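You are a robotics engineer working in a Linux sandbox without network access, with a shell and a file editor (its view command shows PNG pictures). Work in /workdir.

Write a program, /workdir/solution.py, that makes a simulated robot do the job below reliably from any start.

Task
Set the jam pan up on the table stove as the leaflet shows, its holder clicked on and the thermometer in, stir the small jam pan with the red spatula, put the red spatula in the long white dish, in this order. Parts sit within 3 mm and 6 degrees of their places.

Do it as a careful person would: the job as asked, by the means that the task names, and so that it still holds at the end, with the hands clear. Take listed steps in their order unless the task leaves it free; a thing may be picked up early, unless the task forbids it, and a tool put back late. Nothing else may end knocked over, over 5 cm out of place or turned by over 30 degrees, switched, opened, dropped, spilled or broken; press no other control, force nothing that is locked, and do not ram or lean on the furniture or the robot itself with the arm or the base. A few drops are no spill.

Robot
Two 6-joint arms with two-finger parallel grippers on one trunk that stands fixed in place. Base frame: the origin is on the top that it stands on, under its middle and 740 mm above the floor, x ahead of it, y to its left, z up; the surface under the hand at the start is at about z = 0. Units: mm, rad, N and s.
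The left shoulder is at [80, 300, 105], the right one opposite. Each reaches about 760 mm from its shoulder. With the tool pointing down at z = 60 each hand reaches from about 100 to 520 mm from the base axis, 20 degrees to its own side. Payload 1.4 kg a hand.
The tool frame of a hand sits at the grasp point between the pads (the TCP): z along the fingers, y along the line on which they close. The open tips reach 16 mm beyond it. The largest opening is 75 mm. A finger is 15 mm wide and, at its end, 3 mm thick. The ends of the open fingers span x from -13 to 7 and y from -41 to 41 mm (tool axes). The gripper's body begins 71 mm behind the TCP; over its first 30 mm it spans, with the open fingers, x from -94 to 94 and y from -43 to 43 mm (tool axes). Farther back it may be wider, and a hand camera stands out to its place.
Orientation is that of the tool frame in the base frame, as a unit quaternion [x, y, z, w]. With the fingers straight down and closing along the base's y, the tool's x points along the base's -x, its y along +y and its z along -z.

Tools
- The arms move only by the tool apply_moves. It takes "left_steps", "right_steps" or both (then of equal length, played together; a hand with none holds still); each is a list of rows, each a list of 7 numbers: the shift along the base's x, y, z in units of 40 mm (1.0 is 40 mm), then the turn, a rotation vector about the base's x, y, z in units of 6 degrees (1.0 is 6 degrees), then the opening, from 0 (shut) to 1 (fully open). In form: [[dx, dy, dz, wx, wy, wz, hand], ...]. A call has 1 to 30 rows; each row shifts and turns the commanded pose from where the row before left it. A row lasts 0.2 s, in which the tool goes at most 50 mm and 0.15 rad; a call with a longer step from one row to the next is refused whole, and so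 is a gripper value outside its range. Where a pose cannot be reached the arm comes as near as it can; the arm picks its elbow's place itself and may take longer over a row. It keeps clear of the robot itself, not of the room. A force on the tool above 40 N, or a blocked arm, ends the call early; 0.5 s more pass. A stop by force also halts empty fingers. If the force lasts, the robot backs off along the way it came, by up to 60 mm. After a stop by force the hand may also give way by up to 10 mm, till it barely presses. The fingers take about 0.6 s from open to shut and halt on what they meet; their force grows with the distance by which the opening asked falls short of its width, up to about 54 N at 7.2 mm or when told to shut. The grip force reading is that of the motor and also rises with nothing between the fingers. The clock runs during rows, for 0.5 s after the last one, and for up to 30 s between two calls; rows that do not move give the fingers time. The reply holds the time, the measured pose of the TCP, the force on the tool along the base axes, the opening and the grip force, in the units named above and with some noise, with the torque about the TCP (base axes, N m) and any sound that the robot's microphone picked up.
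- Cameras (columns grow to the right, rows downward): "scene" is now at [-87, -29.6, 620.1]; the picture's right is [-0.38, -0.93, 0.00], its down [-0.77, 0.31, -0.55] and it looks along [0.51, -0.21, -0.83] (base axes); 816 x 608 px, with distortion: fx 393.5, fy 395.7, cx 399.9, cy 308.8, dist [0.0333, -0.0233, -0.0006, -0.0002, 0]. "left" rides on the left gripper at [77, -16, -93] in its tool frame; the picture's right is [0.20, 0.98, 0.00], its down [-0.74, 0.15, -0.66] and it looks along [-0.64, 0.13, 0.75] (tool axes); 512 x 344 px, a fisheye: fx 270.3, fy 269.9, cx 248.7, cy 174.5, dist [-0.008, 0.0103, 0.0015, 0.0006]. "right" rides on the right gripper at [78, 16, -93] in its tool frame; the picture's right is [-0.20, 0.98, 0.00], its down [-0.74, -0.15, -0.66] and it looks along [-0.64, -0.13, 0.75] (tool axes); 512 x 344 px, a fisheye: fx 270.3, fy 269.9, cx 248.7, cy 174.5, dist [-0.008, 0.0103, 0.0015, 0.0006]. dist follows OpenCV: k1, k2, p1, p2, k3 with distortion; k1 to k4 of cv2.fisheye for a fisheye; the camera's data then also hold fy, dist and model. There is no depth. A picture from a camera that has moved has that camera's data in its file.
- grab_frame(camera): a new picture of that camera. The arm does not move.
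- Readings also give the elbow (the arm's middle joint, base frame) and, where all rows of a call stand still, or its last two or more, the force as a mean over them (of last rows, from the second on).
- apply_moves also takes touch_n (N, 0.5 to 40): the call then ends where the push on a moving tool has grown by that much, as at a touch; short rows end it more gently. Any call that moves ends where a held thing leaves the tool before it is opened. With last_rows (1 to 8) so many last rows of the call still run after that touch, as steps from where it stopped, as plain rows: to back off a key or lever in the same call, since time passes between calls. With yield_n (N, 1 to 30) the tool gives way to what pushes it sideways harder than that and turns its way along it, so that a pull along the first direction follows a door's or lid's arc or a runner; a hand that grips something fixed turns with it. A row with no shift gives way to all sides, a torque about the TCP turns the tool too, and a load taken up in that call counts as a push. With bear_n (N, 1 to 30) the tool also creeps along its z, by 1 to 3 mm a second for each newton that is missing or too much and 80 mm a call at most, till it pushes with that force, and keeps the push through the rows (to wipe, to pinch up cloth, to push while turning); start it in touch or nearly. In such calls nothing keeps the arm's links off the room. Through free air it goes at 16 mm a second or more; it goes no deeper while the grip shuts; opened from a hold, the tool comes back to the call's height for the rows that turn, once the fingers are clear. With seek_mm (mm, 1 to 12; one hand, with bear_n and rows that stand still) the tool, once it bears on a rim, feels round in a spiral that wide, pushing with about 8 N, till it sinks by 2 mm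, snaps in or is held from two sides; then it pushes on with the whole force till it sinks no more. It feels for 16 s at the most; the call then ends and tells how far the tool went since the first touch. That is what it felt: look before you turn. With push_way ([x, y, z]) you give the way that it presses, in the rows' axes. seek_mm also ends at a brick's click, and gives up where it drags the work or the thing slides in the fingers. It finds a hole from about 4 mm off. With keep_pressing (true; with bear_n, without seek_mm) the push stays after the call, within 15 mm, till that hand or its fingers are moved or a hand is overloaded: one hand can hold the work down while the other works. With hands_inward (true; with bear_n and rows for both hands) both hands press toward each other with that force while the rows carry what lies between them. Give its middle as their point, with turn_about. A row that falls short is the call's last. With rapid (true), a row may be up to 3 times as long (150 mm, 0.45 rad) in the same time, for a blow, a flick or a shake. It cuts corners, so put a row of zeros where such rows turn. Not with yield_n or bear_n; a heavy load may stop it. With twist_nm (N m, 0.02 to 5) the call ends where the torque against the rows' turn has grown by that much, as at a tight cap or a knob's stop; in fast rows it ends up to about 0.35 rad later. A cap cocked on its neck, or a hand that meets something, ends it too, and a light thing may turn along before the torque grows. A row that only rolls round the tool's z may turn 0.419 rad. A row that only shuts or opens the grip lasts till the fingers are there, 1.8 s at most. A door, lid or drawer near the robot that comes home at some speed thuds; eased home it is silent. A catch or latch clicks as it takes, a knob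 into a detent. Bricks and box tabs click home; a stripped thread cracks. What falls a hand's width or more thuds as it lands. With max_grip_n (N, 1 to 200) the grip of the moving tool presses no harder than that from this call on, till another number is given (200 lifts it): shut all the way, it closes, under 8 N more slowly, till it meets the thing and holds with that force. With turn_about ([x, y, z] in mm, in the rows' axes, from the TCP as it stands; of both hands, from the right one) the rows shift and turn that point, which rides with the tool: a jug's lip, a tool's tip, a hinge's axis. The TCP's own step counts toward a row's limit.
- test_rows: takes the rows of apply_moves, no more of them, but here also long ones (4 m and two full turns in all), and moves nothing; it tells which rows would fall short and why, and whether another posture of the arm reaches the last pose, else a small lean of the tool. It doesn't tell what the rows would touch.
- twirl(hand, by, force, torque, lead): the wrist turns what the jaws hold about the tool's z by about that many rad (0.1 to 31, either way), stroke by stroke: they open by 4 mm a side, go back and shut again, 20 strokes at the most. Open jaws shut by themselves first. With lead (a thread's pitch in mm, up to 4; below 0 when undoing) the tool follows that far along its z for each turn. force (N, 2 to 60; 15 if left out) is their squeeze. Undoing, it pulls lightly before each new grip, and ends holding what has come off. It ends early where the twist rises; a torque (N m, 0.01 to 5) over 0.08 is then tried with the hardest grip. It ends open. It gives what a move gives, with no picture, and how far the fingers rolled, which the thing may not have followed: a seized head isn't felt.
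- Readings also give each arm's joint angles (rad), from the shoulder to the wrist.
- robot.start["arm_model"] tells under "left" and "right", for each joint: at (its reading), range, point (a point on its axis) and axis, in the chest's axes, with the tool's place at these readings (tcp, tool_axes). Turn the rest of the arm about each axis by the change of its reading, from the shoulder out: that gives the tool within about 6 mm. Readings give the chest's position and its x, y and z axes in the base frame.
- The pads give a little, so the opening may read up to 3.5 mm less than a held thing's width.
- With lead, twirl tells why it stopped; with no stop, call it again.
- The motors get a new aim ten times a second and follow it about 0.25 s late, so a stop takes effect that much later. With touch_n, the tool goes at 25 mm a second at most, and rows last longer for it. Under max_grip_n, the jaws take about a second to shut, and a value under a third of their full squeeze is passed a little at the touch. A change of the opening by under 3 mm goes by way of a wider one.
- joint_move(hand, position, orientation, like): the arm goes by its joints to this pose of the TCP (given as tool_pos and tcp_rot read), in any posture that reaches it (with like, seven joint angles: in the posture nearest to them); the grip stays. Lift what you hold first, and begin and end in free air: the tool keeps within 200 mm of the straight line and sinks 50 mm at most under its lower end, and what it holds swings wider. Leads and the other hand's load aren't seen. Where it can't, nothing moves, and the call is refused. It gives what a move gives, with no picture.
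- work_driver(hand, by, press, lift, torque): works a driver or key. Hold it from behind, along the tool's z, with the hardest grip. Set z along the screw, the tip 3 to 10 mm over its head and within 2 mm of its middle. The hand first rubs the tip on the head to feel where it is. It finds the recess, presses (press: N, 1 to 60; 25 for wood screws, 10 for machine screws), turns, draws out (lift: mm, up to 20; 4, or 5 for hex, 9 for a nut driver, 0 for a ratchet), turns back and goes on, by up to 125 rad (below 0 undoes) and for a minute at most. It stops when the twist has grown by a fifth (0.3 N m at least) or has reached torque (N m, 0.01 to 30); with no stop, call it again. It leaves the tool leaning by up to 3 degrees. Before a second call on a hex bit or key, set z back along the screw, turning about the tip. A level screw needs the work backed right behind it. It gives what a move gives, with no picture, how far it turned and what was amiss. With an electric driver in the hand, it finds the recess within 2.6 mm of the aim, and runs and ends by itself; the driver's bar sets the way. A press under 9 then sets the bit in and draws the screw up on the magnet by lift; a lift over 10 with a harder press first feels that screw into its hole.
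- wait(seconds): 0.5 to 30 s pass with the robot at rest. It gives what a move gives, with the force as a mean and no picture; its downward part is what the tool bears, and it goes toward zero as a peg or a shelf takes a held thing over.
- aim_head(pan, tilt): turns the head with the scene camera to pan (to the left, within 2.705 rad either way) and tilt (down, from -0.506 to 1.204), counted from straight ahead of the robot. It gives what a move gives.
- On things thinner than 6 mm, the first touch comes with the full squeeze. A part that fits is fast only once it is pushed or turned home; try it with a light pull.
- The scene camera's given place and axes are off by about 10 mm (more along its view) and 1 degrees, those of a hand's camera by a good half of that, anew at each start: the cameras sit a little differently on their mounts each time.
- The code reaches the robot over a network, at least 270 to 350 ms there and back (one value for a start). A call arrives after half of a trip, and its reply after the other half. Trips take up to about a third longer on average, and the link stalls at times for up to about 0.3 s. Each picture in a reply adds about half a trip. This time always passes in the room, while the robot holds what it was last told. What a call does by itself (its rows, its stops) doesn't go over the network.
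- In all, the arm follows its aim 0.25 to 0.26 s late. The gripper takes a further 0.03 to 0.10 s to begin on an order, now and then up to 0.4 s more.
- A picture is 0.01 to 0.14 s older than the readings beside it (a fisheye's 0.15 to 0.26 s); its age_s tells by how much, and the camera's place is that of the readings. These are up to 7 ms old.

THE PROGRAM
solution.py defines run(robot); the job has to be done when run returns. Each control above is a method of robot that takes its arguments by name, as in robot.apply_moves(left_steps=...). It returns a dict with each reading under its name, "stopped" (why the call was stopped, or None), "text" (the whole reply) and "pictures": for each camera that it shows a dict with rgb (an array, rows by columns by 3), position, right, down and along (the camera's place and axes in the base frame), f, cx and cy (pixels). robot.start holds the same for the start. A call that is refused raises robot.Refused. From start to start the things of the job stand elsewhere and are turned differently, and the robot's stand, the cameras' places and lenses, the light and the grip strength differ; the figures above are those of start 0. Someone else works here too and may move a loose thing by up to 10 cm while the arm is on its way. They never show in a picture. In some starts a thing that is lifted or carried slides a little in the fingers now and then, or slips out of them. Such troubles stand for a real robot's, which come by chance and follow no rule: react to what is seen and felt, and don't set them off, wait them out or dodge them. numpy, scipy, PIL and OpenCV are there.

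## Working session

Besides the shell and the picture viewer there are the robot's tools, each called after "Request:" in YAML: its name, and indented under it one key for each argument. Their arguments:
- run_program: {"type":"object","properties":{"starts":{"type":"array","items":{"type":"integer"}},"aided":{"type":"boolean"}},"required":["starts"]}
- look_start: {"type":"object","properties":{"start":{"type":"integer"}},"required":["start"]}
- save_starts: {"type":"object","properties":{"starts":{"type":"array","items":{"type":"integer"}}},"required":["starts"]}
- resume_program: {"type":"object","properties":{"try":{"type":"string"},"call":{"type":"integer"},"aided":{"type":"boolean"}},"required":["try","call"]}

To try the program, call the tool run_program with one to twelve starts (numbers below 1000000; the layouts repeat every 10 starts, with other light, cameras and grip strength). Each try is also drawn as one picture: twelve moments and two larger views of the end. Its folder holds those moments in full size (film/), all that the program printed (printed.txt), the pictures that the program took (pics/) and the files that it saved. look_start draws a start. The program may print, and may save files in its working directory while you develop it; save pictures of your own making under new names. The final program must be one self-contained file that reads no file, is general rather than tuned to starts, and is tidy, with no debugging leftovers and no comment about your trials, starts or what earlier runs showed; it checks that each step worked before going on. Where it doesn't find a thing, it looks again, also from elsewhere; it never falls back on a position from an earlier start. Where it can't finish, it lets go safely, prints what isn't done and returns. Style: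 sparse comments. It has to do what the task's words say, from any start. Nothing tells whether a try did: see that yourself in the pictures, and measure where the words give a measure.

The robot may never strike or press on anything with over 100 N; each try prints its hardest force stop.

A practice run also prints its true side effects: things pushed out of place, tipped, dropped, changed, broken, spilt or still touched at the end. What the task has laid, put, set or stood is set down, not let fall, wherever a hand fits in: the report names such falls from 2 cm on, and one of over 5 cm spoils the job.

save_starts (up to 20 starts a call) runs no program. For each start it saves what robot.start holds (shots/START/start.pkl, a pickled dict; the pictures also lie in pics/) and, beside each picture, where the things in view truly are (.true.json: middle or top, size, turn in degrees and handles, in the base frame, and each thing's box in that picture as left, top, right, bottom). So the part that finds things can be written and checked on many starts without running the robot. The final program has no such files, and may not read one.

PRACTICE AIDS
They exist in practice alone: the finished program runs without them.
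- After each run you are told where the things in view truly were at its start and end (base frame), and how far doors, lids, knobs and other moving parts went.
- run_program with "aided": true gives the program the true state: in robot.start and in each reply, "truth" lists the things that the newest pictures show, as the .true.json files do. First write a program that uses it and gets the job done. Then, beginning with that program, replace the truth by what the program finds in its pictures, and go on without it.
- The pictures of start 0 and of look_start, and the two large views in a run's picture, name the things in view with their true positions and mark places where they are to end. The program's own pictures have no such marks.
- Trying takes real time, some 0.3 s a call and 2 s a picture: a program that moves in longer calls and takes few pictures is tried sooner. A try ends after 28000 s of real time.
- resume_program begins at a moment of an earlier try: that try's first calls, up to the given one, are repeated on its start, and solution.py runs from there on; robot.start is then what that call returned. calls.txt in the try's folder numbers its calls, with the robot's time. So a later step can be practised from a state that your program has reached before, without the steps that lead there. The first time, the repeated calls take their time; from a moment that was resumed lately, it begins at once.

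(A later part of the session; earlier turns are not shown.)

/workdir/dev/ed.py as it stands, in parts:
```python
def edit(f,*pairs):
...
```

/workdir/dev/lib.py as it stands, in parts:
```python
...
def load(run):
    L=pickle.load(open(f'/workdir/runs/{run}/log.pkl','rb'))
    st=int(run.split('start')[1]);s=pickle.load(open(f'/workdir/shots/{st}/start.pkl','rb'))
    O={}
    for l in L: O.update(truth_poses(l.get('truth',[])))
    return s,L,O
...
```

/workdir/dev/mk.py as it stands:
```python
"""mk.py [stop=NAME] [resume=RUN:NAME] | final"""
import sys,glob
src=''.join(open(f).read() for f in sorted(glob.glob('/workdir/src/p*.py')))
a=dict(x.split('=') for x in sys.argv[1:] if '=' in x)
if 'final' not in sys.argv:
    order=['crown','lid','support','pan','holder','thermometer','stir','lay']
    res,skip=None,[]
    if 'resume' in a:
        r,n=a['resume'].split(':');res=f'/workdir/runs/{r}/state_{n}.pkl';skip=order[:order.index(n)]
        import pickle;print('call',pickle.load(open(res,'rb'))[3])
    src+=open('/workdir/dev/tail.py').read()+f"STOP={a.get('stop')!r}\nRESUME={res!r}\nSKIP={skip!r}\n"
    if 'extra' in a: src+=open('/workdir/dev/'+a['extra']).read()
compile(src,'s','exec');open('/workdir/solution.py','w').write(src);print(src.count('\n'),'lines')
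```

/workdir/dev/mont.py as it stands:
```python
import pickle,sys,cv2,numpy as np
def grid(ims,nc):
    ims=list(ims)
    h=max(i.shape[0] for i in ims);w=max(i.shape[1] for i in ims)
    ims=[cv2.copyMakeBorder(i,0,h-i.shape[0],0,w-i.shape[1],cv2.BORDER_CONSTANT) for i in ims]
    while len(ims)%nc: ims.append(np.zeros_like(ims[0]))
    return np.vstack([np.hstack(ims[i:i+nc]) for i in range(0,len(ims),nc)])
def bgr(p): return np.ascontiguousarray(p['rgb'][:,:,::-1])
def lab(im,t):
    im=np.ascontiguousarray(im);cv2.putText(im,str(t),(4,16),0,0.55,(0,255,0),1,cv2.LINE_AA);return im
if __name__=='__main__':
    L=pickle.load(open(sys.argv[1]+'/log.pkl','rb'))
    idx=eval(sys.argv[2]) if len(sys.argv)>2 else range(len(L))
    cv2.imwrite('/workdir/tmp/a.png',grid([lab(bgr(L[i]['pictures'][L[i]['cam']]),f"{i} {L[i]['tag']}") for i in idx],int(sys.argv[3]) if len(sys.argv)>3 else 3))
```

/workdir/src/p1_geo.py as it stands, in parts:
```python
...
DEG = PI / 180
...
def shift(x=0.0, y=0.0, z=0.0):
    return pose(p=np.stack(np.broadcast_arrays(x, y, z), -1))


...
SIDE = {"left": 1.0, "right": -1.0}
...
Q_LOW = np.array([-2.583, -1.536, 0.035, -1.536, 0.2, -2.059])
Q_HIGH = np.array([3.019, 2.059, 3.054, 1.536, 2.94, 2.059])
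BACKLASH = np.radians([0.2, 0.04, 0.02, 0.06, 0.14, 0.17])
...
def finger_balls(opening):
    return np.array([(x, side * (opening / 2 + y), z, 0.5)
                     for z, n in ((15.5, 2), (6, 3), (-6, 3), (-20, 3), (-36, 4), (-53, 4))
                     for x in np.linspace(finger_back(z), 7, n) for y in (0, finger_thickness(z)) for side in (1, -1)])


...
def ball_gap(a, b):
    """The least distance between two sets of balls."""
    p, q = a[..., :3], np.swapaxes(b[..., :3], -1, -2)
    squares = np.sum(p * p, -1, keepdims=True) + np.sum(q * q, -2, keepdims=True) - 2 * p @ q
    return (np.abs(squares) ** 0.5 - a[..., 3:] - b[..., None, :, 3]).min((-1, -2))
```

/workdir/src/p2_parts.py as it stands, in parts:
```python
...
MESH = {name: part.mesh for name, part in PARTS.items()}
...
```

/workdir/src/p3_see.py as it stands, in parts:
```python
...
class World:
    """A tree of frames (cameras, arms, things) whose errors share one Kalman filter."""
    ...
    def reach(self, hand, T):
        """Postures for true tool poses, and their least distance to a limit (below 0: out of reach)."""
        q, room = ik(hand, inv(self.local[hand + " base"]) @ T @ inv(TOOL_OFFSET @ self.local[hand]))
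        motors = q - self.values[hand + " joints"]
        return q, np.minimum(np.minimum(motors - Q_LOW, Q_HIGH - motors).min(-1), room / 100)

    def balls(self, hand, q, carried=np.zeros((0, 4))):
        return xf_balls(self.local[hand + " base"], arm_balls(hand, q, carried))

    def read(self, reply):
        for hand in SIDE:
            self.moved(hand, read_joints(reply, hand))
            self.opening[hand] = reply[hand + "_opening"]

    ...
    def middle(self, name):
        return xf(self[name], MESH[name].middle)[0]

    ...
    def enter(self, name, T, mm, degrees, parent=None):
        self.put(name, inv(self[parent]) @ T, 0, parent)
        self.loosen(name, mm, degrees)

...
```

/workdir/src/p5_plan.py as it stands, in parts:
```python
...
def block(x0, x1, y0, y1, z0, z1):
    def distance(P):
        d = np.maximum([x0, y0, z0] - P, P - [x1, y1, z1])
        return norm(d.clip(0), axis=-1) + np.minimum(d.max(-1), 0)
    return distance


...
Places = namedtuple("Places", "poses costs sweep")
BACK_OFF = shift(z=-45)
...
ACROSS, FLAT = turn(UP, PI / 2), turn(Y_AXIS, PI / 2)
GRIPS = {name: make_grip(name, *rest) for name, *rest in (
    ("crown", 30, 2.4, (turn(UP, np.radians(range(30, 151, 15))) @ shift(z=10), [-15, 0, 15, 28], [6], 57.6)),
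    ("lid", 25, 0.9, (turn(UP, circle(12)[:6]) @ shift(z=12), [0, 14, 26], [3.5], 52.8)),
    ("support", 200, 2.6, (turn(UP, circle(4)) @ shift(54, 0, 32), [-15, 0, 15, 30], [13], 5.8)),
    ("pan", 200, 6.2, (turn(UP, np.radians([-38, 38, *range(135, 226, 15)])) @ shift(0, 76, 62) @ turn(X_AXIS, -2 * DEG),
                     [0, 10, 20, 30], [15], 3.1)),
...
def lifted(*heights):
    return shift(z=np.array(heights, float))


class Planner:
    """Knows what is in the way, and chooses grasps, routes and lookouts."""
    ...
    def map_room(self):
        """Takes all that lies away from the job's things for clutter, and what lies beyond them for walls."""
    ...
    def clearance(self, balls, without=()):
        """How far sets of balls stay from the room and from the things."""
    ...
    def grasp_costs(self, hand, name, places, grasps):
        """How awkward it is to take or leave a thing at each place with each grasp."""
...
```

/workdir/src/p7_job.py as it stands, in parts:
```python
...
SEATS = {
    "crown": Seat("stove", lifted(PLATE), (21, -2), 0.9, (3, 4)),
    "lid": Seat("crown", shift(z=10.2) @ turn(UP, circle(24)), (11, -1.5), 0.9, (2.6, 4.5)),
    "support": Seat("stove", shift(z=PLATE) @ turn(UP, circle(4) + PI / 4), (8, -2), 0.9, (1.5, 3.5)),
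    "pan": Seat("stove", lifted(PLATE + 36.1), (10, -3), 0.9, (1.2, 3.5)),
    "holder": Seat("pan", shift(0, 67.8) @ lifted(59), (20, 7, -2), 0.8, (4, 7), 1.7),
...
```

```bash
cd /workdir; sed -n '/^class World/,$p' src/p3_see.py
```

```text
class World:
    """A tree of frames (cameras, arms, things) whose errors share one Kalman filter."""

    def __init__(self, start):
        names = ["scene camera", *MESH] + [h + part for h in SIDE for part in ("", " base", " joints", " sag", " camera")]
        self.slot = {name: slice(6 * i, 6 * i + 6) for i, name in enumerate(names)}
        self.P = np.zeros((6 * len(names),) * 2)
        self.local, self.parent, self.values = {}, {}, {}
        self.q, self.link_q, self.opening, self.gains = {}, {}, {}, {}
        self.put("scene camera", camera_pose(start["pictures"]["scene"]), spread([8, 8, 14], 0.8))
        for hand in SIDE:
            self.q[hand] = self.link_q[hand] = read_joints(start, hand)
            self.opening[hand] = start[hand + "_opening"]
            for part, mean, deviation in ((" joints", [0, 0.5, 0.5, 0, 0, 0], [0.45, 0.7, 0.7, 2.6, 1.8, 2.6]),
                                          (" sag", [0, 0.04, 0, 0.3, 0.7, 0.5], [0.01, 0.04, 0.04, 0.2, 0.2, 0.3])):
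                self.values[hand + part] = np.radians(mean)
                self.P[self.slot[hand + part], self.slot[hand + part]] = np.diag(np.radians(deviation) ** 2)
            self.put(hand + " base", turn(Y_AXIS, -DEG), spread([11, 3.5, 3], [0.25, 0.5, 0.05]))
            self.put(hand, np.eye(4), TOOL_NOISE, hand + " base")
            self.put(hand + " camera", MOUNT[hand], spread([4, 4, 8], 0.5), hand)

    def put(self, name, local, cov, parent=None):
        s = self.slot[name]
        self.local[name], self.parent[name] = local, parent
        self.P[s], self.P[:, s] = 0, 0
        self.P[s, s] = cov

    def chain(self, name):
        """A frame's pose, and how its twist in the base frame depends on the filter's state."""
        if name is None:
            return np.eye(4), np.zeros((6, len(self.P)))
        T, J = self.chain(self.parent[name])
        if name in SIDE:
            frames = link_frames(name, self.posture(name))
            J[:, self.slot[name + " joints"]] = adjoint(T) @ joint_twists(name, frames)
            J[:, self.slot[name + " sag"]] = J[:, self.slot[name + " joints"]] * own_load(name, self.q[name])
            T = T @ frames[-1] @ TOOL_OFFSET
        T = T @ self.local[name]
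        J[:, self.slot[name]] = adjoint(T)
        return T, J

    def __getitem__(self, name):
        if name in SIDE:
            return self.tool(name, self.posture(name))
        return self[self.parent[name]] @ self.local[name] if name else np.eye(4)

    def bend(self, hand, q):
        """How far the joints truly stand beyond their readings."""
        return self.values[hand + " joints"] + self.values[hand + " sag"] * own_load(hand, q)

    def posture(self, hand):
        return self.link_q[hand] + self.bend(hand, self.q[hand])

    def tool(self, hand, q):
        return self.local[hand + " base"] @ fk(hand, q) @ TOOL_OFFSET @ self.local[hand]

    def reach(self, hand, T):
        """Postures for true tool poses, and their least distance to a limit (below 0: out of reach)."""
        q, room = ik(hand, inv(self.local[hand + " base"]) @ T @ inv(TOOL_OFFSET @ self.local[hand]))
        motors = q - self.values[hand + " joints"]
        return q, np.minimum(np.minimum(motors - Q_LOW, Q_HIGH - motors).min(-1), room / 100)

    def balls(self, hand, q, carried=np.zeros((0, 4))):
        return xf_balls(self.local[hand + " base"], arm_balls(hand, q, carried))

    def read(self, reply):
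        for hand in SIDE:
            self.moved(hand, read_joints(reply, hand))
            self.opening[hand] = reply[hand + "_opening"]

    def moved(self, hand, q):
        s, keep = self.slot[hand], np.exp(-np.abs(q - self.q[hand]).max() / 0.5)
        self.q[hand], self.link_q[hand] = q, np.clip(self.link_q[hand], q - BACKLASH, q + BACKLASH)
        self.local[hand] = twist(keep * six(self.local[hand]))
        self.P[s] *= keep
        self.P[:, s] *= keep
        self.P[s, s] += (1 - keep ** 2) * TOOL_NOISE

    def things(self):
        return [name for name in MESH if name in self.local]

    def holder_of(self, name):
        return self.parent[name] if self.parent[name] in SIDE else None

    def riders(self, frame):
        """The things that move with a frame."""
        direct = [name for name in self.things() if self.parent[name] == frame]
        return direct + [name for child in direct for name in self.riders(child)]

    def middle(self, name):
        return xf(self[name], MESH[name].middle)[0]

    def looseness(self, name, mm, degrees):
        """A thing's own covariance for sliding on what it stands on, or between the fingers."""
        if self.parent[name] in SIDE:
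            A, cov = adjoint(inv(self.local[name])), spread([mm, 0.3 * mm, mm], [0.5 * degrees, degrees, 0.5 * degrees])
        else:
            A = adjoint(inv(self[name]) @ pose(p=self.middle(name)))
            height, tilt = np.minimum(PARTS[name].slack, (mm, degrees))
            cov = spread([mm, mm, height], [tilt, tilt, degrees])
        return A @ cov @ A.T

    def enter(self, name, T, mm, degrees, parent=None):
        self.put(name, inv(self[parent]) @ T, 0, parent)
        self.loosen(name, mm, degrees)

    def attach(self, name, parent, mm, degrees, spin=0.0):
        """Lets a thing ride on another frame, turned about its own axis by spin."""
        T, H, _ = self.relative(parent, name)
        F = np.eye(len(self.P))
        F[self.slot[name]] = adjoint(turn(UP, -spin)) @ H
        self.local[name], self.parent[name], self.P = T @ turn(UP, spin), parent, F @ self.P @ F.T
        self.loosen(name, mm, degrees)

    def loosen(self, name, mm, degrees):
        self.P[self.slot[name], self.slot[name]] += self.looseness(name, mm, degrees)

    def relative(self, frame, name):
        """A thing's pose in a frame, how its own twist depends on the state, and that twist's covariance."""
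        (A, JA), (B, JB) = self.chain(frame), self.chain(name)
        H = adjoint(inv(B)) @ (JB - JA)
        return inv(A) @ B, H, H @ self.P @ H.T + spread(0.01, 0.001)

    def believe(self, shot, name, fit):
        """Takes in a fit, allowing for its bias along and across the line of sight."""
        ray, bias = MESH[name].middle - inv(fit.T)[:3, 3], spread(0, 0.15)
        bias[:3, :3] = 0.013 ** 2 * np.outer(ray, ray) + 0.0008 ** 2 * (ray @ ray) * np.eye(3)
        self.correct(shot.camera, name, fit.T, np.linalg.solve(np.eye(6) + fit.information @ bias, fit.information))

    def correct(self, frame, name, measured, information):
        for _ in range(3):
            T, H, S = self.relative(frame, name)
            error = six(inv(T) @ measured)
            weight = np.linalg.solve(np.eye(6) + information @ S, information)
            if error @ weight @ error < 30:
                break
            self.loosen(name, max(norm(error[:3]), 1), max(norm(error[3:]) / DEG, 1))
        gain = self.P @ H.T @ weight
        self.P -= gain @ H @ self.P
        self.P = (self.P + self.P.T) / 2
        step = gain @ error
        for key in self.local:
            self.local[key] = self.local[key] @ twist(step[self.slot[key]])
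        for key in self.values:
            self.values[key] = self.values[key] + step[self.slot[key]]

    def fingers(self, hand):
        return {side: shift(0, side * self.opening[hand] / 2) for side in FINGERS}

    def find_mount(self, hand, pictures):
        """Measures where a hand's camera sits from the outline of its open fingers."""
        mesh = Mesh(*((xf(T, FINGERS[side].tris.reshape(-1, 3)), np.arange(FINGERS[side].tris.size // 3).reshape(-1, 3),
                       "black") for side, T in self.fingers(hand).items()))
        mesh.sharp[:] = False
        cuff, A = Mesh(box(-80, 8, -70, 70, -130, -44, "black")), adjoint(MOUNT[hand])
        fits = [align(lambda T: Outline(shot, mesh, T, [xf(T, cuff.tris)], 900), inv(MOUNT[hand]),
                      A @ spread([4, 4, 8], 0.4) @ A.T)
                for shot in 2 * [Shot(hand, picture, self.gains[hand]) for picture in pictures]]
        fit = max(filter(None, fits), key=lambda fit: fit.score)
        self.put(hand + " camera", inv(fit.T), spread(0.25, 0.08), hand)

    def shot(self, camera, picture, q=None):
        shot = Shot(camera + " camera", picture, self.gains[camera])
        shot.q = dict(q or self.q)
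        self.recall(shot)
        view = inv(shot.T)
        for hand in SIDE:
            tool = view @ self[hand]
            tris = [xf(tool @ T, FINGERS[side].tris) for side, T in self.fingers(hand).items()]
            shot.robot_tris += tris
            balls = xf_balls(view, self.balls(hand, self.posture(hand)))
            shot.balls = np.r_[shot.balls, balls[:10] if hand == camera else balls]
            if hand == camera:
                for corners in np.concatenate(tris + [xf(tool, PALM.tris)]):
                    rim = np.concatenate(np.linspace(corners, np.roll(corners, -1, 0), 8, axis=1))
                    if (rim[:, 2] > 5).any():
                        cv2.fillPoly(shot.gripper, [np.int32(np.rint(shot.lens(rim[rim[:, 2] > 5])))], 1)
                shot.gripper = cv2.dilate(shot.gripper, np.ones((7, 7), np.uint8))
        return shot

    def recall(self, shot):
        """Goes back to the arms' postures of an earlier picture."""
        for hand in SIDE:
            self.moved(hand, shot.q[hand])
        shot.T = self[shot.camera]
        return shot

    def screens(self, shot, name):
        view = inv(shot.T)
        return shot.robot_tris + [xf(view @ self[other], MESH[other].tris) for other in self.things() if other != name]

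    def tracer(self, shot, name):
        screens = self.screens(shot, name)
        return lambda T: Outline(shot, MESH[name], T, screens)

    def measure(self, shot, name, wide=True):
        T, _, S = self.relative(shot.camera, name)
        trace = self.tracer(shot, name)
        fit = align(trace, T, 2 * S + self.looseness(name, 0.7, 0.7))
        snug = self.holder_of(name) and MESH[name].radius < 50
        if wide and not snug and fit and fit.share > 0.3 and merit(name, fit) < 0.95:
            other = align(trace, T, 2 * S + self.looseness(name, 7, 5))
            if merit(name, other) > merit(name, fit) + 0.12 and other.share > 0.3:
                return other
        return fit

    def observe(self, shot, names=None):
        """Corrects the beliefs by a picture, beginning with what shows best; gives the fits that were believed."""
        names, seen = [name for name in dict.fromkeys(names or MESH) if name in self.local], {}
        fits = {name: self.measure(shot, name) for name in names}
        order = sorted((name for name in names if fits[name]), key=lambda name: -evidence(name, fits[name]))
        for name in order:
            fit = self.measure(shot, name) if seen else fits[name]
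            T, _, S = self.relative(shot.camera, name)
            doubt = np.trace(S[:3, :3]) ** 0.5 / MESH[name].radius
            least, share = (0.4, 0.25) if self.holder_of(name) else (0.55, 0.45)
            if merit(name, fit) > least and fit.share > min(0.15 + 2 * doubt, share):
                self.loosen(name, 0.1, 0.1)
                self.believe(shot, name, fit)
                seen[name], shot.T = fit, self[shot.camera]
        return seen


def merit(name, fit):
    """How well a fit matches; about 1 where the thing truly is."""
    return fit.score * fit.border ** 0.35 / PARTS[name].clarity if fit else 0.0


def evidence(name, fit):
    return (merit(name, fit) - 0.5) * (fit.count * fit.share) ** 0.5
```

```bash
cd /workdir/dev; sed -i 's/2.059, 3.054,/2.059, 2.65,/' ../src/p1_geo.py; cat > t.py <<'E'
from lib import *
for st in range(10):
    s,L,O=load(f'007_start{st}');W=World(s);P=Planner(W)
    for n in MESH: W.enter(n,O[n],1,1)
    W.read(L[0]);P.map_room()
    for n,seat in SEATS.items():
        if n=='thermometer': break
        W.enter(n,W[seat.base]@seat.poses[0],1,1)
    goal=Places(W[seat.base]@seat.poses,0,lifted(0,seat.heights[0]+10))
    here=Places(W[n][None],0,lifted(0,30))
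    print(st,goal.poses[0][:3,3].round(),W.middle(n).round(),W[n][:3,2].round(1),end=' ')
    for h in SIDE:
        c=P.grasp_costs(h,n,goal,GRIPS[n].grasps).min(0);e=P.grasp_costs(h,n,here,GRIPS[n].grasps)[0]
        print(h,np.isfinite(c).sum(),c.min().round(1),'| entry',np.isfinite(e).sum(),e.min().round(1),end=' ')
    print()
E
python t.py
```

```text
0 [ 262. -266.   96.] [ 368. -687.   28.] [1. 0. 0.] left 10 0.4 | entry 0 inf right 4 1.9 | entry 14 0.6 
1 [257. -21.  96.] [ 362. -390.   28.] [1.  0.1 0. ] left 10 0.6 | entry 0 inf right 30 0.3 | entry 23 0.6 
2 [ 298. -334.   96.] [ 371. -686.   28.] [1. 0. 0.] left 0 inf | entry 0 inf right 0 inf | entry 12 0.6 
3 [247. -23.  96.] [ 362. -380.   28.] [1. 0. 0.] left 20 0.5 | entry 0 inf right 30 0.4 | entry 21 0.6 
4 [ 448. -225.   96.] [ 372. -684.   28.] [1. 0. 0.] left 2 1.6 | entry 0 inf right 20 0.3 | entry 13 0.6 
5 [207.  54.  96.] [ 360. -381.   28.] [1. 0. 0.] left 8 0.5 | entry 0 inf right 12 0.3 | entry 21 0.6 
6 [ 452. -268.   96.] [ 358. -676.   28.] [ 1. -0.  0.] left 0 inf | entry 0 inf right 20 0.3 | entry 14 0.6 
7 [ 341. -282.   96.] [ 341. -686.   28.] [ 1.  -0.1  0. ] left 8 0.5 | entry 0 inf right 8 0.5 | entry 13 0.6 
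8 [ 288. -199.   96.] [ 373. -675.   28.] [1. 0. 0.] left 36 0.3 | entry 0 inf right 4 0.6 | entry 14 0.6 
9 [ 443. -264.   96.] [ 373. -675.   28.] [1. 0. 0.] left 0 inf | entry 0 inf right 20 0.3 | entry 14 0.6 
```

```bash
cd /workdir/dev; sed -n 80,135p ../src/p1_geo.py; cat > t.py <<'E'
from lib import *
for st in [2]:
    s,L,O=load(f'007_start{st}');W=World(s);P=Planner(W)
    for n in MESH: W.enter(n,O[n],1,1)
    W.read(L[0]);P.map_room()
    for n,seat in SEATS.items():
        if n=='thermometer': break
        W.enter(n,W[seat.base]@seat.poses[0],1,1)
    goal=Places(W[seat.base]@seat.poses,0,lifted(0,seat.heights[0]+10))
    G=GRIPS[n].grasps
    for h in SIDE:
        tools=(goal.poses[0]@G)[:,None]
        q,m=W.reach(h,np.concatenate([tools@BACK_OFF,goal.sweep@tools],1))
        for k in np.argsort(-m.min(1))[:8]:
            b=W.balls(h,q[k],finger_balls(GRIPS[n].opening))[:,3:]
            print(h,k,tools[k,0,:3,3].round(),tools[k,0,:3,2],m[k],(q[k][m[k].argmin()]/DEG).round(),P.clearance(b,[n]).round(),(ball_gap(b[0,10:25],b[0,:5])-8).round())
E
python t.py
```

```text
def heading(T):
    return np.arctan2(T[..., 1, 0] - T[..., 0, 1], T[..., 0, 0] + T[..., 1, 1])


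def spread(mm, degrees):
    return np.diag(np.r_[np.broadcast_to(mm, 3), np.broadcast_to(degrees, 3) * DEG] ** 2)


# The arms

SIDE = {"left": 1.0, "right": -1.0}
OTHER = {"left": "right", "right": "left"}
Q_LOW = np.array([-2.583, -1.536, 0.035, -1.536, 0.2, -2.059])
Q_HIGH = np.array([3.019, 2.059, 2.65, 1.536, 2.94, 2.059])
BACKLASH = np.radians([0.2, 0.04, 0.02, 0.06, 0.14, 0.17])
TOOL_OFFSET, TOOL_NOISE = shift(-0.9), spread(0.8, 0.2)
LINK_WEIGHTS = [(1, 12.8, [0, 0, 132]), (2, 9.8, [120, 0, 55]), (3, 4.4, [60, 0, 5]), (4, 3.9, [35, 0, 0]),
                (5, 6.4, [85, 0, -15])]
MOUNT = {"left": pose(rot(np.radians([-34.34, -28.04, 74.67])), [77.5, -16, -93.2]),
         "right": pose(rot(np.radians([-29.51, -36.3, 96.8])), [77.5, 16, -93.2])}


def read_joints(reply, hand):
    return np.delete(reply[hand + "_joint angles"], 2)


def joint_axes(hand):
    s = SIDE[hand]
    return np.array([-s * UP, Y_AXIS, Y_AXIS, Y_AXIS, s * UP, -s * X_AXIS])


def link_frames(hand, q):
    offsets = [[60, 300 * SIDE[hand], 105], [20, 0, 0], [0, 0, 264], [245, 0, 60], [74, 0, 0], [0, 0, 0]]
    angles = q - np.array([0, 0, PI / 2, 0, PI / 2, 0])
    frames = [np.eye(4)]
    for i, axis in enumerate(joint_axes(hand)):
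        frames.append(frames[-1] @ pose(rot(angles[..., i, None] * axis), offsets[i]))
    return frames[1:] + [frames[-1] @ shift(166.3, 0, -44) @ turn(Y_AXIS, PI / 2)]


def fk(hand, q):
    return link_frames(hand, q)[-1]


def ik(hand, T):
    """Joint angles for tool poses, and how much nearer or farther the wrist could be."""
    s, R = SIDE[hand], T[..., :3, :3]
    wrist = T[..., :3, 3] - 44 * R[..., 0] - 166.3 * R[..., 2] - [60, 300 * s, 105]
    yaw, radius = np.arctan2(wrist[..., 1], wrist[..., 0]), np.hypot(wrist[..., 0], wrist[..., 1])
    cos, sin = np.cos(yaw)[..., None], np.sin(yaw)[..., None]
    ahead, across = cos * R[..., 0, :] + sin * R[..., 1, :], cos * R[..., 1, :] - sin * R[..., 0, :]
    pitch = np.arctan2(-R[..., 2, 2], ahead[..., 2])
    x, z = radius - 20 - 74 * np.cos(pitch), wrist[..., 2] + 74 * np.sin(pitch)
    a, b, d = 264.0, np.hypot(245, 60), np.hypot(x, z)
    lean = np.arctan2(x, z) - np.arccos(np.clip((a * a + d * d - b * b) / (2 * a * d), -1, 1))
    fore = np.arctan2(a * np.cos(lean) - z, x - a * np.sin(lean)) + np.arctan2(60, 245)
left 75 [ 300. -323.  213.] [-0.17 -0.95  0.26] [0.43 0.58 0.37] [ 59.  46.  60. -35.  51.  14.] [-23. -34.  32.] 106.0
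left 12 [ 299. -330.  169.] [-0.17 -0.95  0.26] [0.33 0.49 0.47] [ 56.  52.  87. -69.  48.  15.] [-31. -32.   4.] 101.0
left 74 [ 299. -330.  214.] [-0.17 -0.95  0.26] [0.45 0.6  0.32] [ 59.  47.  57. -34.  51.  14.] [-24. -35.  37.] 107.0
left 13 [ 300. -323.  168.] [-0.17 -0.95  0.26] [0.3  0.46 0.52] [ 56.  51.  89. -71.  48.  15.] [-32. -33.   3.] 100.0
left 11 [ 300. -323.  171.] [-0.17 -0.98  0.  ] [0.6  0.61 0.27] [ 59.  46.  54. -10.  49.   1.] [-15. -27.   2.] 125.0
left 10 [ 299. -330.  170.] [-0.17 -0.98  0.  ] [0.61 0.56 0.23] [60. 48. 51. -9. 50.  1.] [-16. -32.   6.] 126.0
left 138 [ 299. -331.  279.] [-0.15 -0.85  0.5 ] [0.18 0.37 0.16] [ 60.  53.  46. -46.  56.  24.] [-23.  -1.  63.] 92.0
left 139 [ 300. -324.  277.] [-0.15 -0.85  0.5 ] [0.15 0.34 0.22] [ 57.  51.  80. -79.  54.  26.] [-26.  -3.  64.] 91.0
right 230 [ 296. -334.  282.] [ 0.85 -0.15 -0.5 ] [0.15 0.54 0.35] [ -4. -45. 107.  59.  95.   3.] [-3.  9. 65.] 110.0
right 198 [ 296. -334.  215.] [ 0.85 -0.15 -0.5 ] [0.14 0.37 0.54] [ -4. -54. 126.  49.  95.   3.] [-30. -13.  24.] 117.0
right 229 [ 296. -334.  282.] [ 0.7  -0.12 -0.71] [ 0.21  0.38 -0.04] [-7. -9. 55. 91. 92.  2.] [57. 61. 29.] 93.0
right 231 [ 297. -334.  282.] [ 0.95 -0.17 -0.26] [-0.17  0.26  0.28] [ -1. -61. 124.  43.  99.   2.] [-47. -30.  11.] 122.0
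right 199 [ 297. -334.  215.] [ 0.95 -0.17 -0.26] [-0.18  0.12  0.27] [ -1. -71. 141.  36.  99.   2.] [-65. -48. -19.] 126.0
right 216 [ 297. -334.  281.] [ 0.98 -0.17 -0.  ] [-0.35  0.09  0.11] [  4. -76. 142.  26. 104.   0.] [-71. -57. -26.] 130.0
right 189 [ 297. -334.  214.] [ 0.98 -0.17 -0.  ] [-0.36 -0.13  0.1 ] [  4. -89. 157.  23. 104.   0.] [-78. -70. -49.] 131.0
right 217 [ 298. -334.  281.] [ 0.95 -0.17  0.26] [-0.39 -0.11  0.05] [  6. -92. 159.   8. 105.  -4.] [-77. -70. -49.] 135.0
```

```bash
cd /workdir/dev; cat ed.py; cat > e.py <<'E'
from ed import edit
edit('p5_plan',
'''(shift(z=[75, 120, 187]) @ ACROSS @ FLAT, range(0, 360, 15), [10, 3], 28.7),
     (shift(z=[120, 187]) @ FLAT, range(0, 360, 15), [14], 9.5))''',
'''(shift(z=[75, 120, 187]) @ ACROSS @ FLAT, range(0, 360, 10), [10, 3], 28.7),
     (shift(z=[120, 160, 187]) @ FLAT, range(0, 360, 10), [14], 9.5))''',
'-block(-165, far','-block(-165 - 25 * self.variety, far',
'margin > 0.02\n','margin > 0.02 - 0.02 * self.variety\n')
E
python e.py; timeout 550 python pl.py "[2,5,6]" v 2>&1 | grep -E "thermo|FAIL" | cut -c1-120; python mk.py
```

```text
def edit(f,*pairs):
    f='/workdir/src/'+f;s=open(f).read()
    for a,b in zip(pairs[::2],pairs[1::2]):
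        if isinstance(a,tuple):
            i=s.index(a[0]);j=s.index(a[1],i) if a[1] else len(s);s=s[:i]+b+s[j:]
        else:
            assert s.count(a)==1,(s.count(a),a);s=s.replace(a,b)
    open(f,'w').write(s)
    thermometer FAIL no grasp brings the thermometer to its place
    thermometer take right 0.0 [ 442. -378.   32.] yaw 2 down 15 [2] 28.7 2.0s 0.1s
    thermometer pass right 0.0 [288. -10. 458.] yaw -36 down 100 [2, 2] 28.7 0.0s 0.4s
    thermometer pass left 0.0 [249. 109. 269.] yaw -40 down 61 [-2, 1, 2] 9.5 0.0s 1.0s
    thermometer finish right 0.0 [203.  52. 281.] yaw 92 down 75 [-2, 2] 0 0.0s 0.4s
    thermometer take right 0.0 [ 439. -679.   32.] yaw -2 down 30 [2] 28.7 2.3s 0.1s
    thermometer pass right 0.0 [501.  19. 389.] yaw -58 down 108 [2, 1] 28.7 0.0s 0.2s
    thermometer pass left 0.0 [361. -19. 365.] yaw 12 down 85 [-2, 1, 3] 28.7 0.0s 1.0s
    thermometer finish right 0.0 [ 450. -269.  282.] yaw 9 down 75 [-1, 2] 0 0.0s 0.3s
1917 linesTraceback (most recent call last):
  File "/workdir/dev/e.py", line 2, in <module>
    edit('p5_plan',
    ~~~~^^^^^^^^^^^
    '''(shift(z=[75, 120, 187]) @ ACROSS @ FLAT, range(0, 360, 15), [10, 3], 28.7),
    ^^^^^^^^^^^^^^^^^^^^^^^^^^^^^^^^^^^^^^^^^^^^^^^^^^^^^^^^^^^^^^^^^^^^^^^^^^^^^^^
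    ...<3 lines>...
    '-block(-165, far','-block(-165 - 25 * self.variety, far',
    ^^^^^^^^^^^^^^^^^^^^^^^^^^^^^^^^^^^^^^^^^^^^^^^^^^^^^^^^^^
    'margin > 0.02\n','margin > 0.02 - 0.02 * self.variety\n')
    ^^^^^^^^^^^^^^^^^^^^^^^^^^^^^^^^^^^^^^^^^^^^^^^^^^^^^^^^^^
  File "/workdir/dev/ed.py", line 2, in edit
    f='/workdir/src/'+f;s=open(f).read()
                          ~~~~^^^
FileNotFoundError: [Errno 2] No such file or directory: '/workdir/src/p5_plan'
```

```bash
cd /workdir/dev; sed -i "s#f='/workdir/src/'+f;#f='/workdir/src/'+f.replace('.py','')+'.py';#" ed.py; python e.py; timeout 550 python pl.py "[2,5,6]" v 2>&1 | grep -E "thermo|FAIL" | cut -c1-120; python mk.py
```

```text
    thermometer take right 0.0 [ 340. -687.   32.] yaw 1 down 30 [2] 28.7 4.8s 0.2s
    thermometer pass right 0.0 [417.  98. 179.] yaw 6 down 57 [3, 1] 9.5 0.0s 0.5s
    thermometer pass left 0.0 [228.  21. 319.] yaw -141 down 71 [-1, 1, 2] 9.5 0.0s 0.8s
    thermometer finish right 0.0 [ 296. -338.  281.] yaw -10 down 50 [-2, 1] 0 0.0s 0.3s
    thermometer take right 0.0 [ 331. -382.   33.] yaw 2 down 0 [2] 28.7 4.4s 0.1s
    thermometer pass right 0.0 [255. -80. 246.] yaw 163 down 30 [2, 2] 9.5 0.0s 0.2s
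    thermometer finish left 0.0 [203.  55. 254.] yaw -88 down 70 [-1, 2] 0 0.0s 0.6s
    thermometer take right 0.0 [ 327. -675.   32.] yaw -2 down 30 [2] 28.7 4.7s 0.1s
    thermometer pass right 0.0 [423.  28. 348.] yaw -10 down 69 [2, 2] 9.5 0.0s 0.2s
    thermometer pass left 0.0 [446. -39. 209.] yaw -22 down 74 [-1, 1, 2] 28.7 0.0s 0.8s
    thermometer finish right 0.0 [ 450. -269.  283.] yaw 9 down 70 [-2, 2] 0 0.0s 0.4s
1917 lines
```

```bash
cd /workdir; sed -n '/^def holder_mesh/,/^def dish_mesh/p' src/p2_parts.py
```

```text
def holder_mesh():
    half = np.array([((9.1, -14.1), (9.1, -11.3)), ((17.9, -14.1), (15, -11.3)), ((17.9, 1.7), (15, -1.4))])
    sleeve = [[(*a, 0.3), (*b, 0.3), (*b, 28.1), (*a, 28.1)] for a, b in np.r_[half, half[::-1] * [-1, 1]]]
    clip = [[(-9, *a), (9, *a), (9, *b), (-9, *b)]
            for a, b in (((2, 16.8), (2, 32.2)), ((9.4, 16.8), (13.6, 32.2)), ((12.1, 2.2), (13.6, 2.2)))]
    return Mesh(loft(sleeve, "red"), loft(clip, "red"))


def thermometer_mesh():
    blade = [slab(-w, w, -t, t, z) for w, t, z in ((8.4, 1.5, 0), (14, 3.3, 10.8), (14, 3.3, 180))]
    return Mesh(loft(blade, "steel"), box(-11.6, 11.6, -3.6, 3.6, 12, 162.5, "white"),
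                box(-14.6, 14.6, -5.5, 5.5, 168.5, 205, "black"))


def spatula_mesh():
    def ovals(*sizes):
        return [[(w * np.cos(a), t * np.sin(a), z) for a in circle(12)] for w, t, z in sizes]
    return Mesh(loft(ovals((19.4, 1, 0), (25.4, 1.5, 7), (26.4, 3, 58.4), (12.3, 5, 79.8)), "red"),
                loft(ovals((9.8, 4.3, 70), (9.8, 4.3, 243), (4.2, 3.1, 250)), "white"))


def dish_mesh():
```

Request:
run_program:
  starts: [12,15,17,19,10,16]
  aided: true

```text
start 12: the program ran to its end; ended at 768 s after 477 calls; force stops 0; side effects: none; picture: runs/018_start12/film.png
truly, at the start (base frame, mm): table stove middle [310.0, -268.0, 36.0], turned 170.0 degrees; brass burner crown middle [361.0, -506.0, 18.0], turned -19.0 degrees; small burner lid middle [456.0, -505.0, 20.0], turned -179.0 degrees; pan support middle [229.0, 80.0, 32.0], turned -77.0 degrees; small jam pan middle [455.0, 82.0, 48.0], turned -92.0 degrees; sugar thermometer middle [371.0, -686.0, 28.0], turned -89.0 degrees; thermometer holder middle [253.0, -508.0, 40.0], turned -89.0 degrees; red spatula middle [363.0, -601.0, 28.0], turned -89.0 degrees; stove dish top [595.0, -630.0, 4.0], turned -90.0 degrees; blue t-shirt middle [354.0, 310.0, 32.0], its own corners (two of the hem, then the upper outer ends) [[350.0, 389.0, 1.0], [358.0, 317.0, 1.0], [256.0, 261.0, 1.0], [431.0, 365.0, 1.0]], the middle of its top edge [332.0, 226.0, 5.0], 20% lying open; green jar cloth middle [628.0, 315.0, 15.0], its own corners [[594.0, 358.0, 3.0], [609.0, 224.0, 35.0], [683.0, 219.0, 10.0], [699.0, 363.0, 1.0]], 39% lying open; pan board middle [363.0, 59.0, 5.0], turned -92.0 degrees; table stove leaflet middle [670.0, -255.0, 133.0], turned -90.0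 degrees; tool board middle [372.0, -586.0, 20.0], turned -89.0 degrees; long white dish middle [595.0, -630.0, 8.0], turned -90.0 degrees
truly, at the end (base frame, mm): table stove middle [310.0, -268.0, 36.0], turned 170.0 degrees; pan support middle [310.0, -276.0, 78.0], turned -100.0 degrees; small jam pan middle [310.0, -279.0, 130.0], turned 171.0 degrees; sugar thermometer middle [303.0, -335.0, 199.0], turned -9.0 degrees; thermometer holder middle [301.0, -341.0, 166.0], turned 171.0 degrees; red spatula middle [595.0, -628.0, 9.0], turned 179.0 degrees; stove dish top [595.0, -630.0, 4.0], turned -90.0 degrees; blue t-shirt middle [354.0, 310.0, 32.0], its own corners (two of the hem, then the upper outer ends) [[350.0, 389.0, 1.0], [358.0, 317.0, 1.0], [256.0, 261.0, 1.0], [431.0, 365.0, 1.0]], the middle of its top edge [332.0, 226.0, 5.0], 20% lying open; pan board middle [363.0, 59.0, 5.0], turned -92.0 degrees; green jar cloth middle [628.0, 315.0, 15.0], its own corners [[594.0, 358.0, 3.0], [609.0, 224.0, 35.0], [683.0, 219.0, 10.0], [699.0, 363.0, 1.0]], 39% lying open; tool board middle [372.0, -586.0, 20.0], turned -89.0 degrees

start 15: the program ran to its end; ended at 547 s after 309 calls; force stops 0; side effects: none; picture: runs/018_start15/film.png
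truly, at the start (base frame, mm): table stove middle [274.0, 56.0, 36.0], turned 92.0 degrees; brass burner crown middle [346.0, -202.0, 18.0], turned -18.0 degrees; small burner lid middle [441.0, -198.0, 20.0], turned -178.0 degrees; pan support middle [301.0, 314.0, 32.0], turned -92.0 degrees; small jam pan middle [478.0, 377.0, 48.0], turned -92.0 degrees; sugar thermometer middle [360.0, -381.0, 28.0], turned -88.0 degrees; thermometer holder middle [238.0, -206.0, 40.0], turned -88.0 degrees; red spatula middle [349.0, -297.0, 28.0], turned -88.0 degrees; stove dish top [595.0, -330.0, 4.0], turned -90.0 degrees; tool board middle [359.0, -281.0, 20.0], turned -88.0 degrees; pan board middle [386.0, 354.0, 5.0], turned -92.0 degrees; long white dish middle [595.0, -330.0, 8.0], turned -90.0 degrees; checked tea towel middle [330.0, -528.0, 26.0], its own corners [[342.0, -460.0, 1.0], [235.0, -494.0, 1.0], [270.0, -588.0, 1.0], [355.0, -480.0, 38.0]], 21% lying open; blue t-shirt middle [354.0, 610.0, 32.0], its own corners (two of the hem, then the upper outer ends) [[350.0, 689.0, 1.0], [358.0, 617.0, 1.0], [256.0, 561.0, 1.0], [431.0, 665.0, 1.0]], the middle of its top edge [332.0, 526.0, 5.0], 20% lying open; table stove leaflet middle [670.0, 45.0, 133.0], turned -90.0 degrees; green jar cloth middle [628.0, 615.0, 15.0], its own corners [[594.0, 658.0, 3.0], [609.0, 524.0, 35.0], [683.0, 519.0, 10.0], [699.0, 663.0, 1.0]], 39% lying open
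truly, at the end (base frame, mm): table stove middle [274.0, 56.0, 36.0], turned 92.0 degrees; pan support middle [268.0, 56.0, 78.0], turned -88.0 degrees; small jam pan middle [264.0, 56.0, 130.0], turned 92.0 degrees; sugar thermometer middle [206.0, 54.0, 199.0], turned -87.0 degrees; thermometer holder middle [200.0, 54.0, 167.0], turned 92.0 degrees; red spatula middle [598.0, -330.0, 9.0], turned -179.0 degrees; stove dish top [595.0, -330.0, 4.0], turned -90.0 degrees; tool board middle [359.0, -281.0, 20.0], turned -88.0 degrees; checked tea towel middle [330.0, -528.0, 26.0], its own corners [[342.0, -460.0, 1.0], [235.0, -494.0, 1.0], [270.0, -588.0, 1.0], [355.0, -480.0, 38.0]], 21% lying open; long white dish middle [595.0, -330.0, 8.0], turned -90.0 degrees

start 17: the program ran to its end; ended at 689 s after 384 calls; force stops 0; side effects: none; picture: runs/018_start17/film.png
truly, at the start (base frame, mm): table stove middle [408.0, -271.0, 36.0], turned 99.0 degrees; brass burner crown middle [350.0, -506.0, 18.0], turned -25.0 degrees; small burner lid middle [445.0, -515.0, 20.0], turned 175.0 degrees; pan support middle [219.0, 59.0, 32.0], turned -104.0 degrees; small jam pan middle [489.0, 52.0, 48.0], turned 176.0 degrees; sugar thermometer middle [341.0, -686.0, 28.0], turned -95.0 degrees; thermometer holder middle [243.0, -496.0, 40.0], turned -95.0 degrees; red spatula middle [342.0, -601.0, 28.0], turned -95.0 degrees; stove dish top [595.0, -630.0, 4.0], turned -90.0 degrees; blue t-shirt middle [354.0, 310.0, 32.0], its own corners (two of the hem, then the upper outer ends) [[350.0, 389.0, 1.0], [358.0, 317.0, 1.0], [256.0, 261.0, 1.0], [431.0, 365.0, 1.0]], the middle of its top edge [332.0, 226.0, 5.0], 20% lying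 open; tool board middle [353.0, -587.0, 20.0], turned -95.0 degrees; green jar cloth middle [628.0, 315.0, 15.0], its own corners [[594.0, 358.0, 3.0], [609.0, 224.0, 35.0], [683.0, 219.0, 10.0], [699.0, 363.0, 1.0]], 39% lying open; pan board middle [368.0, 58.0, 5.0], turned -92.0 degrees; checked tea towel middle [330.0, -828.0, 26.0], its own corners [[342.0, -760.0, 1.0], [235.0, -794.0, 1.0], [270.0, -888.0, 1.0], [355.0, -780.0, 38.0]], 21% lying open
truly, at the end (base frame, mm): table stove middle [408.0, -271.0, 36.0], turned 99.0 degrees; pan support middle [402.0, -271.0, 78.0], turned -171.0 degrees; small jam pan middle [400.0, -272.0, 130.0], turned 99.0 degrees; sugar thermometer middle [341.0, -281.0, 199.0], turned -80.0 degrees; thermometer holder middle [336.0, -282.0, 167.0], turned 100.0 degrees; red spatula middle [599.0, -628.0, 9.0], turned 0.0 degrees; stove dish top [595.0, -630.0, 4.0], turned -90.0 degrees; tool board middle [353.0, -587.0, 20.0], turned -95.0 degrees; blue t-shirt middle [354.0, 310.0, 32.0], its own corners (two of the hem, then the upper outer ends) [[350.0, 389.0, 1.0], [358.0, 317.0, 1.0], [256.0, 261.0, 1.0], [431.0, 365.0, 1.0]], the middle of its top edge [332.0, 226.0, 5.0], 20% lying open; long white dish middle [595.0, -630.0, 8.0], turned -90.0 degrees; pan board middle [368.0, 57.0, 5.0], turned -92.0 degrees; green jar cloth middle [628.0, 315.0, 15.0], its own corners [[594.0, 358.0, 3.0], [609.0, 224.0, 35.0], [683.0, 219.0, 10.0], [699.0, 363.0, 1.0]], 39% lying open; table stove leaflet middle [670.0, -255.0, 133.0], turned -90.0 degrees; checked tea towel middle [330.0, -828.0, 26.0], its own corners [[342.0, -760.0, 1.0], [235.0, -794.0, 1.0], [270.0, -888.0, 1.0], [355.0, -780.0, 38.0]], 21% lying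 open

start 19: the program ran to its end; ended at 595 s after 322 calls; force stops 0; side effects: none; picture: runs/018_start19/film.png
truly, at the start (base frame, mm): table stove middle [376.0, -256.0, 36.0], turned -97.0 degrees; brass burner crown middle [365.0, -495.0, 18.0], turned -20.0 degrees; small burner lid middle [460.0, -495.0, 20.0], turned 180.0 degrees; pan support middle [241.0, 77.0, 32.0], turned -157.0 degrees; small jam pan middle [468.0, 75.0, 48.0], turned -91.0 degrees; sugar thermometer middle [373.0, -675.0, 28.0], turned -90.0 degrees; thermometer holder middle [257.0, -495.0, 40.0], turned -90.0 degrees; red spatula middle [365.0, -590.0, 28.0], turned -90.0 degrees; stove dish top [595.0, -630.0, 4.0], turned -90.0 degrees; blue t-shirt middle [353.0, 310.0, 32.0], its own corners (two of the hem, then the upper outer ends) [[350.0, 389.0, 1.0], [358.0, 317.0, 1.0], [256.0, 261.0, 1.0], [431.0, 365.0, 1.0]], the middle of its top edge [332.0, 226.0, 5.0], 20% lying open; green jar cloth middle [628.0, 315.0, 15.0], its own corners [[594.0, 358.0, 3.0], [609.0, 224.0, 35.0], [683.0, 219.0, 10.0], [699.0, 363.0, 1.0]], 39% lying open; pan board middle [376.0, 51.0, 5.0], turned -91.0 degrees; table stove leaflet middle [670.0, -227.0, 133.0], turned -89.0 degrees; tool board middle [375.0, -575.0, 20.0], turned -90.0 degrees; long white dish middle [595.0, -630.0, 8.0], turned -90.0 degrees
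truly, at the end (base frame, mm): table stove middle [376.0, -256.0, 36.0], turned -97.0 degrees; pan support middle [381.0, -257.0, 78.0], turned 174.0 degrees; small jam pan middle [386.0, -257.0, 130.0], turned -97.0 degrees; sugar thermometer middle [444.0, -263.0, 199.0], turned -98.0 degrees; thermometer holder middle [450.0, -264.0, 167.0], turned -97.0 degrees; red spatula middle [596.0, -633.0, 9.0], turned 1.0 degrees; stove dish top [595.0, -630.0, 4.0], turned -90.0 degrees; pan board middle [376.0, 51.0, 5.0], turned -91.0 degrees; blue t-shirt middle [354.0, 310.0, 32.0], its own corners (two of the hem, then the upper outer ends) [[350.0, 389.0, 1.0], [358.0, 317.0, 1.0], [256.0, 261.0, 1.0], [431.0, 365.0, 1.0]], the middle of its top edge [332.0, 226.0, 5.0], 20% lying open; tool board middle [375.0, -575.0, 20.0], turned -90.0 degrees; green jar cloth middle [628.0, 315.0, 15.0], its own corners [[594.0, 358.0, 3.0], [609.0, 224.0, 35.0], [683.0, 219.0, 10.0], [699.0, 363.0, 1.0]], 39% lying open; long white dish middle [595.0, -630.0, 8.0], turned -90.0 degrees; checked tea towel middle [330.0, -828.0, 26.0], its own corners [[342.0, -760.0, 1.0], [235.0, -794.0, 1.0], [270.0, -888.0, 1.0], [355.0, -780.0, 38.0]], 21% lying open

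start 10: the program ran to its end; ended at 688 s after 404 calls; force stops 1, the hardest at 42 N; side effects: stove spatula is still touched; picture: runs/018_start10/film.png
truly, at the start (base frame, mm): table stove middle [329.0, -255.0, 36.0], turned 99.0 degrees; brass burner crown middle [354.0, -507.0, 18.0], turned -18.0 degrees; small burner lid middle [449.0, -503.0, 20.0], turned -178.0 degrees; pan support middle [218.0, 33.0, 32.0], turned -51.0 degrees; small jam pan middle [471.0, 72.0, 48.0], turned -91.0 degrees; sugar thermometer middle [368.0, -687.0, 28.0], turned -88.0 degrees; thermometer holder middle [246.0, -511.0, 40.0], turned -88.0 degrees; red spatula middle [358.0, -602.0, 28.0], turned -88.0 degrees; stove dish top [595.0, -630.0, 4.0], turned -90.0 degrees; blue t-shirt middle [354.0, 310.0, 32.0], its own corners (two of the hem, then the upper outer ends) [[350.0, 389.0, 1.0], [358.0, 317.0, 1.0], [256.0, 261.0, 1.0], [431.0, 365.0, 1.0]], the middle of its top edge [332.0, 226.0, 5.0], 20% lying open; tool board middle [367.0, -587.0, 20.0], turned -88.0 degrees; green jar cloth middle [628.0, 315.0, 15.0], its own corners [[594.0, 358.0, 3.0], [609.0, 224.0, 35.0], [683.0, 219.0, 10.0], [699.0, 363.0, 1.0]], 39% lying open; pan board middle [379.0, 49.0, 5.0], turned -91.0 degrees; checked tea towel middle [330.0, -828.0, 26.0], its own corners [[342.0, -760.0, 1.0], [235.0, -794.0, 1.0], [270.0, -888.0, 1.0], [355.0, -780.0, 38.0]], 21% lying open
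truly, at the end (base frame, mm): table stove middle [329.0, -255.0, 36.0], turned 99.0 degrees; brass burner crown middle [323.0, -256.0, 64.0], turned 96.0 degrees; pan support middle [323.0, -257.0, 78.0], turned -81.0 degrees; small jam pan middle [320.0, -255.0, 130.0], turned 101.0 degrees; sugar thermometer middle [263.0, -266.0, 199.0], turned -80.0 degrees; thermometer holder middle [257.0, -268.0, 167.0], turned 100.0 degrees; red spatula middle [295.0, 129.0, 414.0], turned 136.0 degrees; stove dish top [595.0, -630.0, 4.0], turned -90.0 degrees; pan board middle [379.0, 49.0, 5.0], turned -91.0 degrees; blue t-shirt middle [354.0, 310.0, 32.0], its own corners (two of the hem, then the upper outer ends) [[350.0, 389.0, 1.0], [358.0, 317.0, 1.0], [256.0, 261.0, 1.0], [431.0, 365.0, 1.0]], the middle of its top edge [332.0, 226.0, 5.0], 20% lying open

start 16: the program ran to its end; ended at 552 s after 295 calls; force stops 0; side effects: none; picture: runs/018_start16/film.png
truly, at the start (base frame, mm): table stove middle [385.0, -279.0, 36.0], turned -81.0 degrees; brass burner crown middle [357.0, -496.0, 18.0], turned -22.0 degrees; small burner lid middle [452.0, -499.0, 20.0], turned 178.0 degrees; pan support middle [249.0, 91.0, 32.0], turned 14.0 degrees; small jam pan middle [481.0, 85.0, 48.0], turned -90.0 degrees; sugar thermometer middle [358.0, -676.0, 28.0], turned -92.0 degrees; thermometer holder middle [249.0, -493.0, 40.0], turned -92.0 degrees; red spatula middle [354.0, -591.0, 28.0], turned -92.0 degrees; stove dish top [595.0, -630.0, 4.0], turned -90.0 degrees; blue t-shirt middle [353.0, 310.0, 32.0], its own corners (two of the hem, then the upper outer ends) [[350.0, 389.0, 1.0], [358.0, 317.0, 1.0], [256.0,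 261.0, 1.0], [431.0, 365.0, 1.0]], the middle of its top edge [332.0, 226.0, 5.0], 20% lying open; tool board middle [364.0, -576.0, 20.0], turned -92.0 degrees; green jar cloth middle [628.0, 315.0, 15.0], its own corners [[594.0, 358.0, 3.0], [609.0, 224.0, 35.0], [683.0, 219.0, 10.0], [699.0, 363.0, 1.0]], 39% lying open; pan board middle [390.0, 60.0, 5.0], turned -90.0 degrees; checked tea towel middle [330.0, -828.0, 26.0], its own corners [[342.0, -760.0, 1.0], [235.0, -794.0, 1.0], [270.0, -888.0, 1.0], [355.0, -780.0, 38.0]], 21% lying open
truly, at the end (base frame, mm): table stove middle [385.0, -279.0, 36.0], turned -81.0 degrees; pan support middle [391.0, -277.0, 78.0], turned -81.0 degrees; small jam pan middle [395.0, -277.0, 130.0], turned -81.0 degrees; sugar thermometer middle [453.0, -267.0, 199.0], turned -83.0 degrees; thermometer holder middle [459.0, -267.0, 167.0], turned -81.0 degrees; red spatula middle [602.0, -630.0, 9.0], turned 1.0 degrees; stove dish top [595.0, -630.0, 4.0], turned -90.0 degrees; tool board middle [364.0, -576.0, 20.0], turned -92.0 degrees; checked tea towel middle [330.0, -828.0, 26.0], its own corners [[342.0, -760.0, 1.0], [235.0, -794.0, 1.0], [270.0, -888.0, 1.0], [355.0, -780.0, 38.0]], 21% lying open; long white dish middle [595.0, -630.0, 8.0], turned -90.0 degrees; pan board middle [390.0, 60.0, 5.0], turned -90.0 degrees
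```

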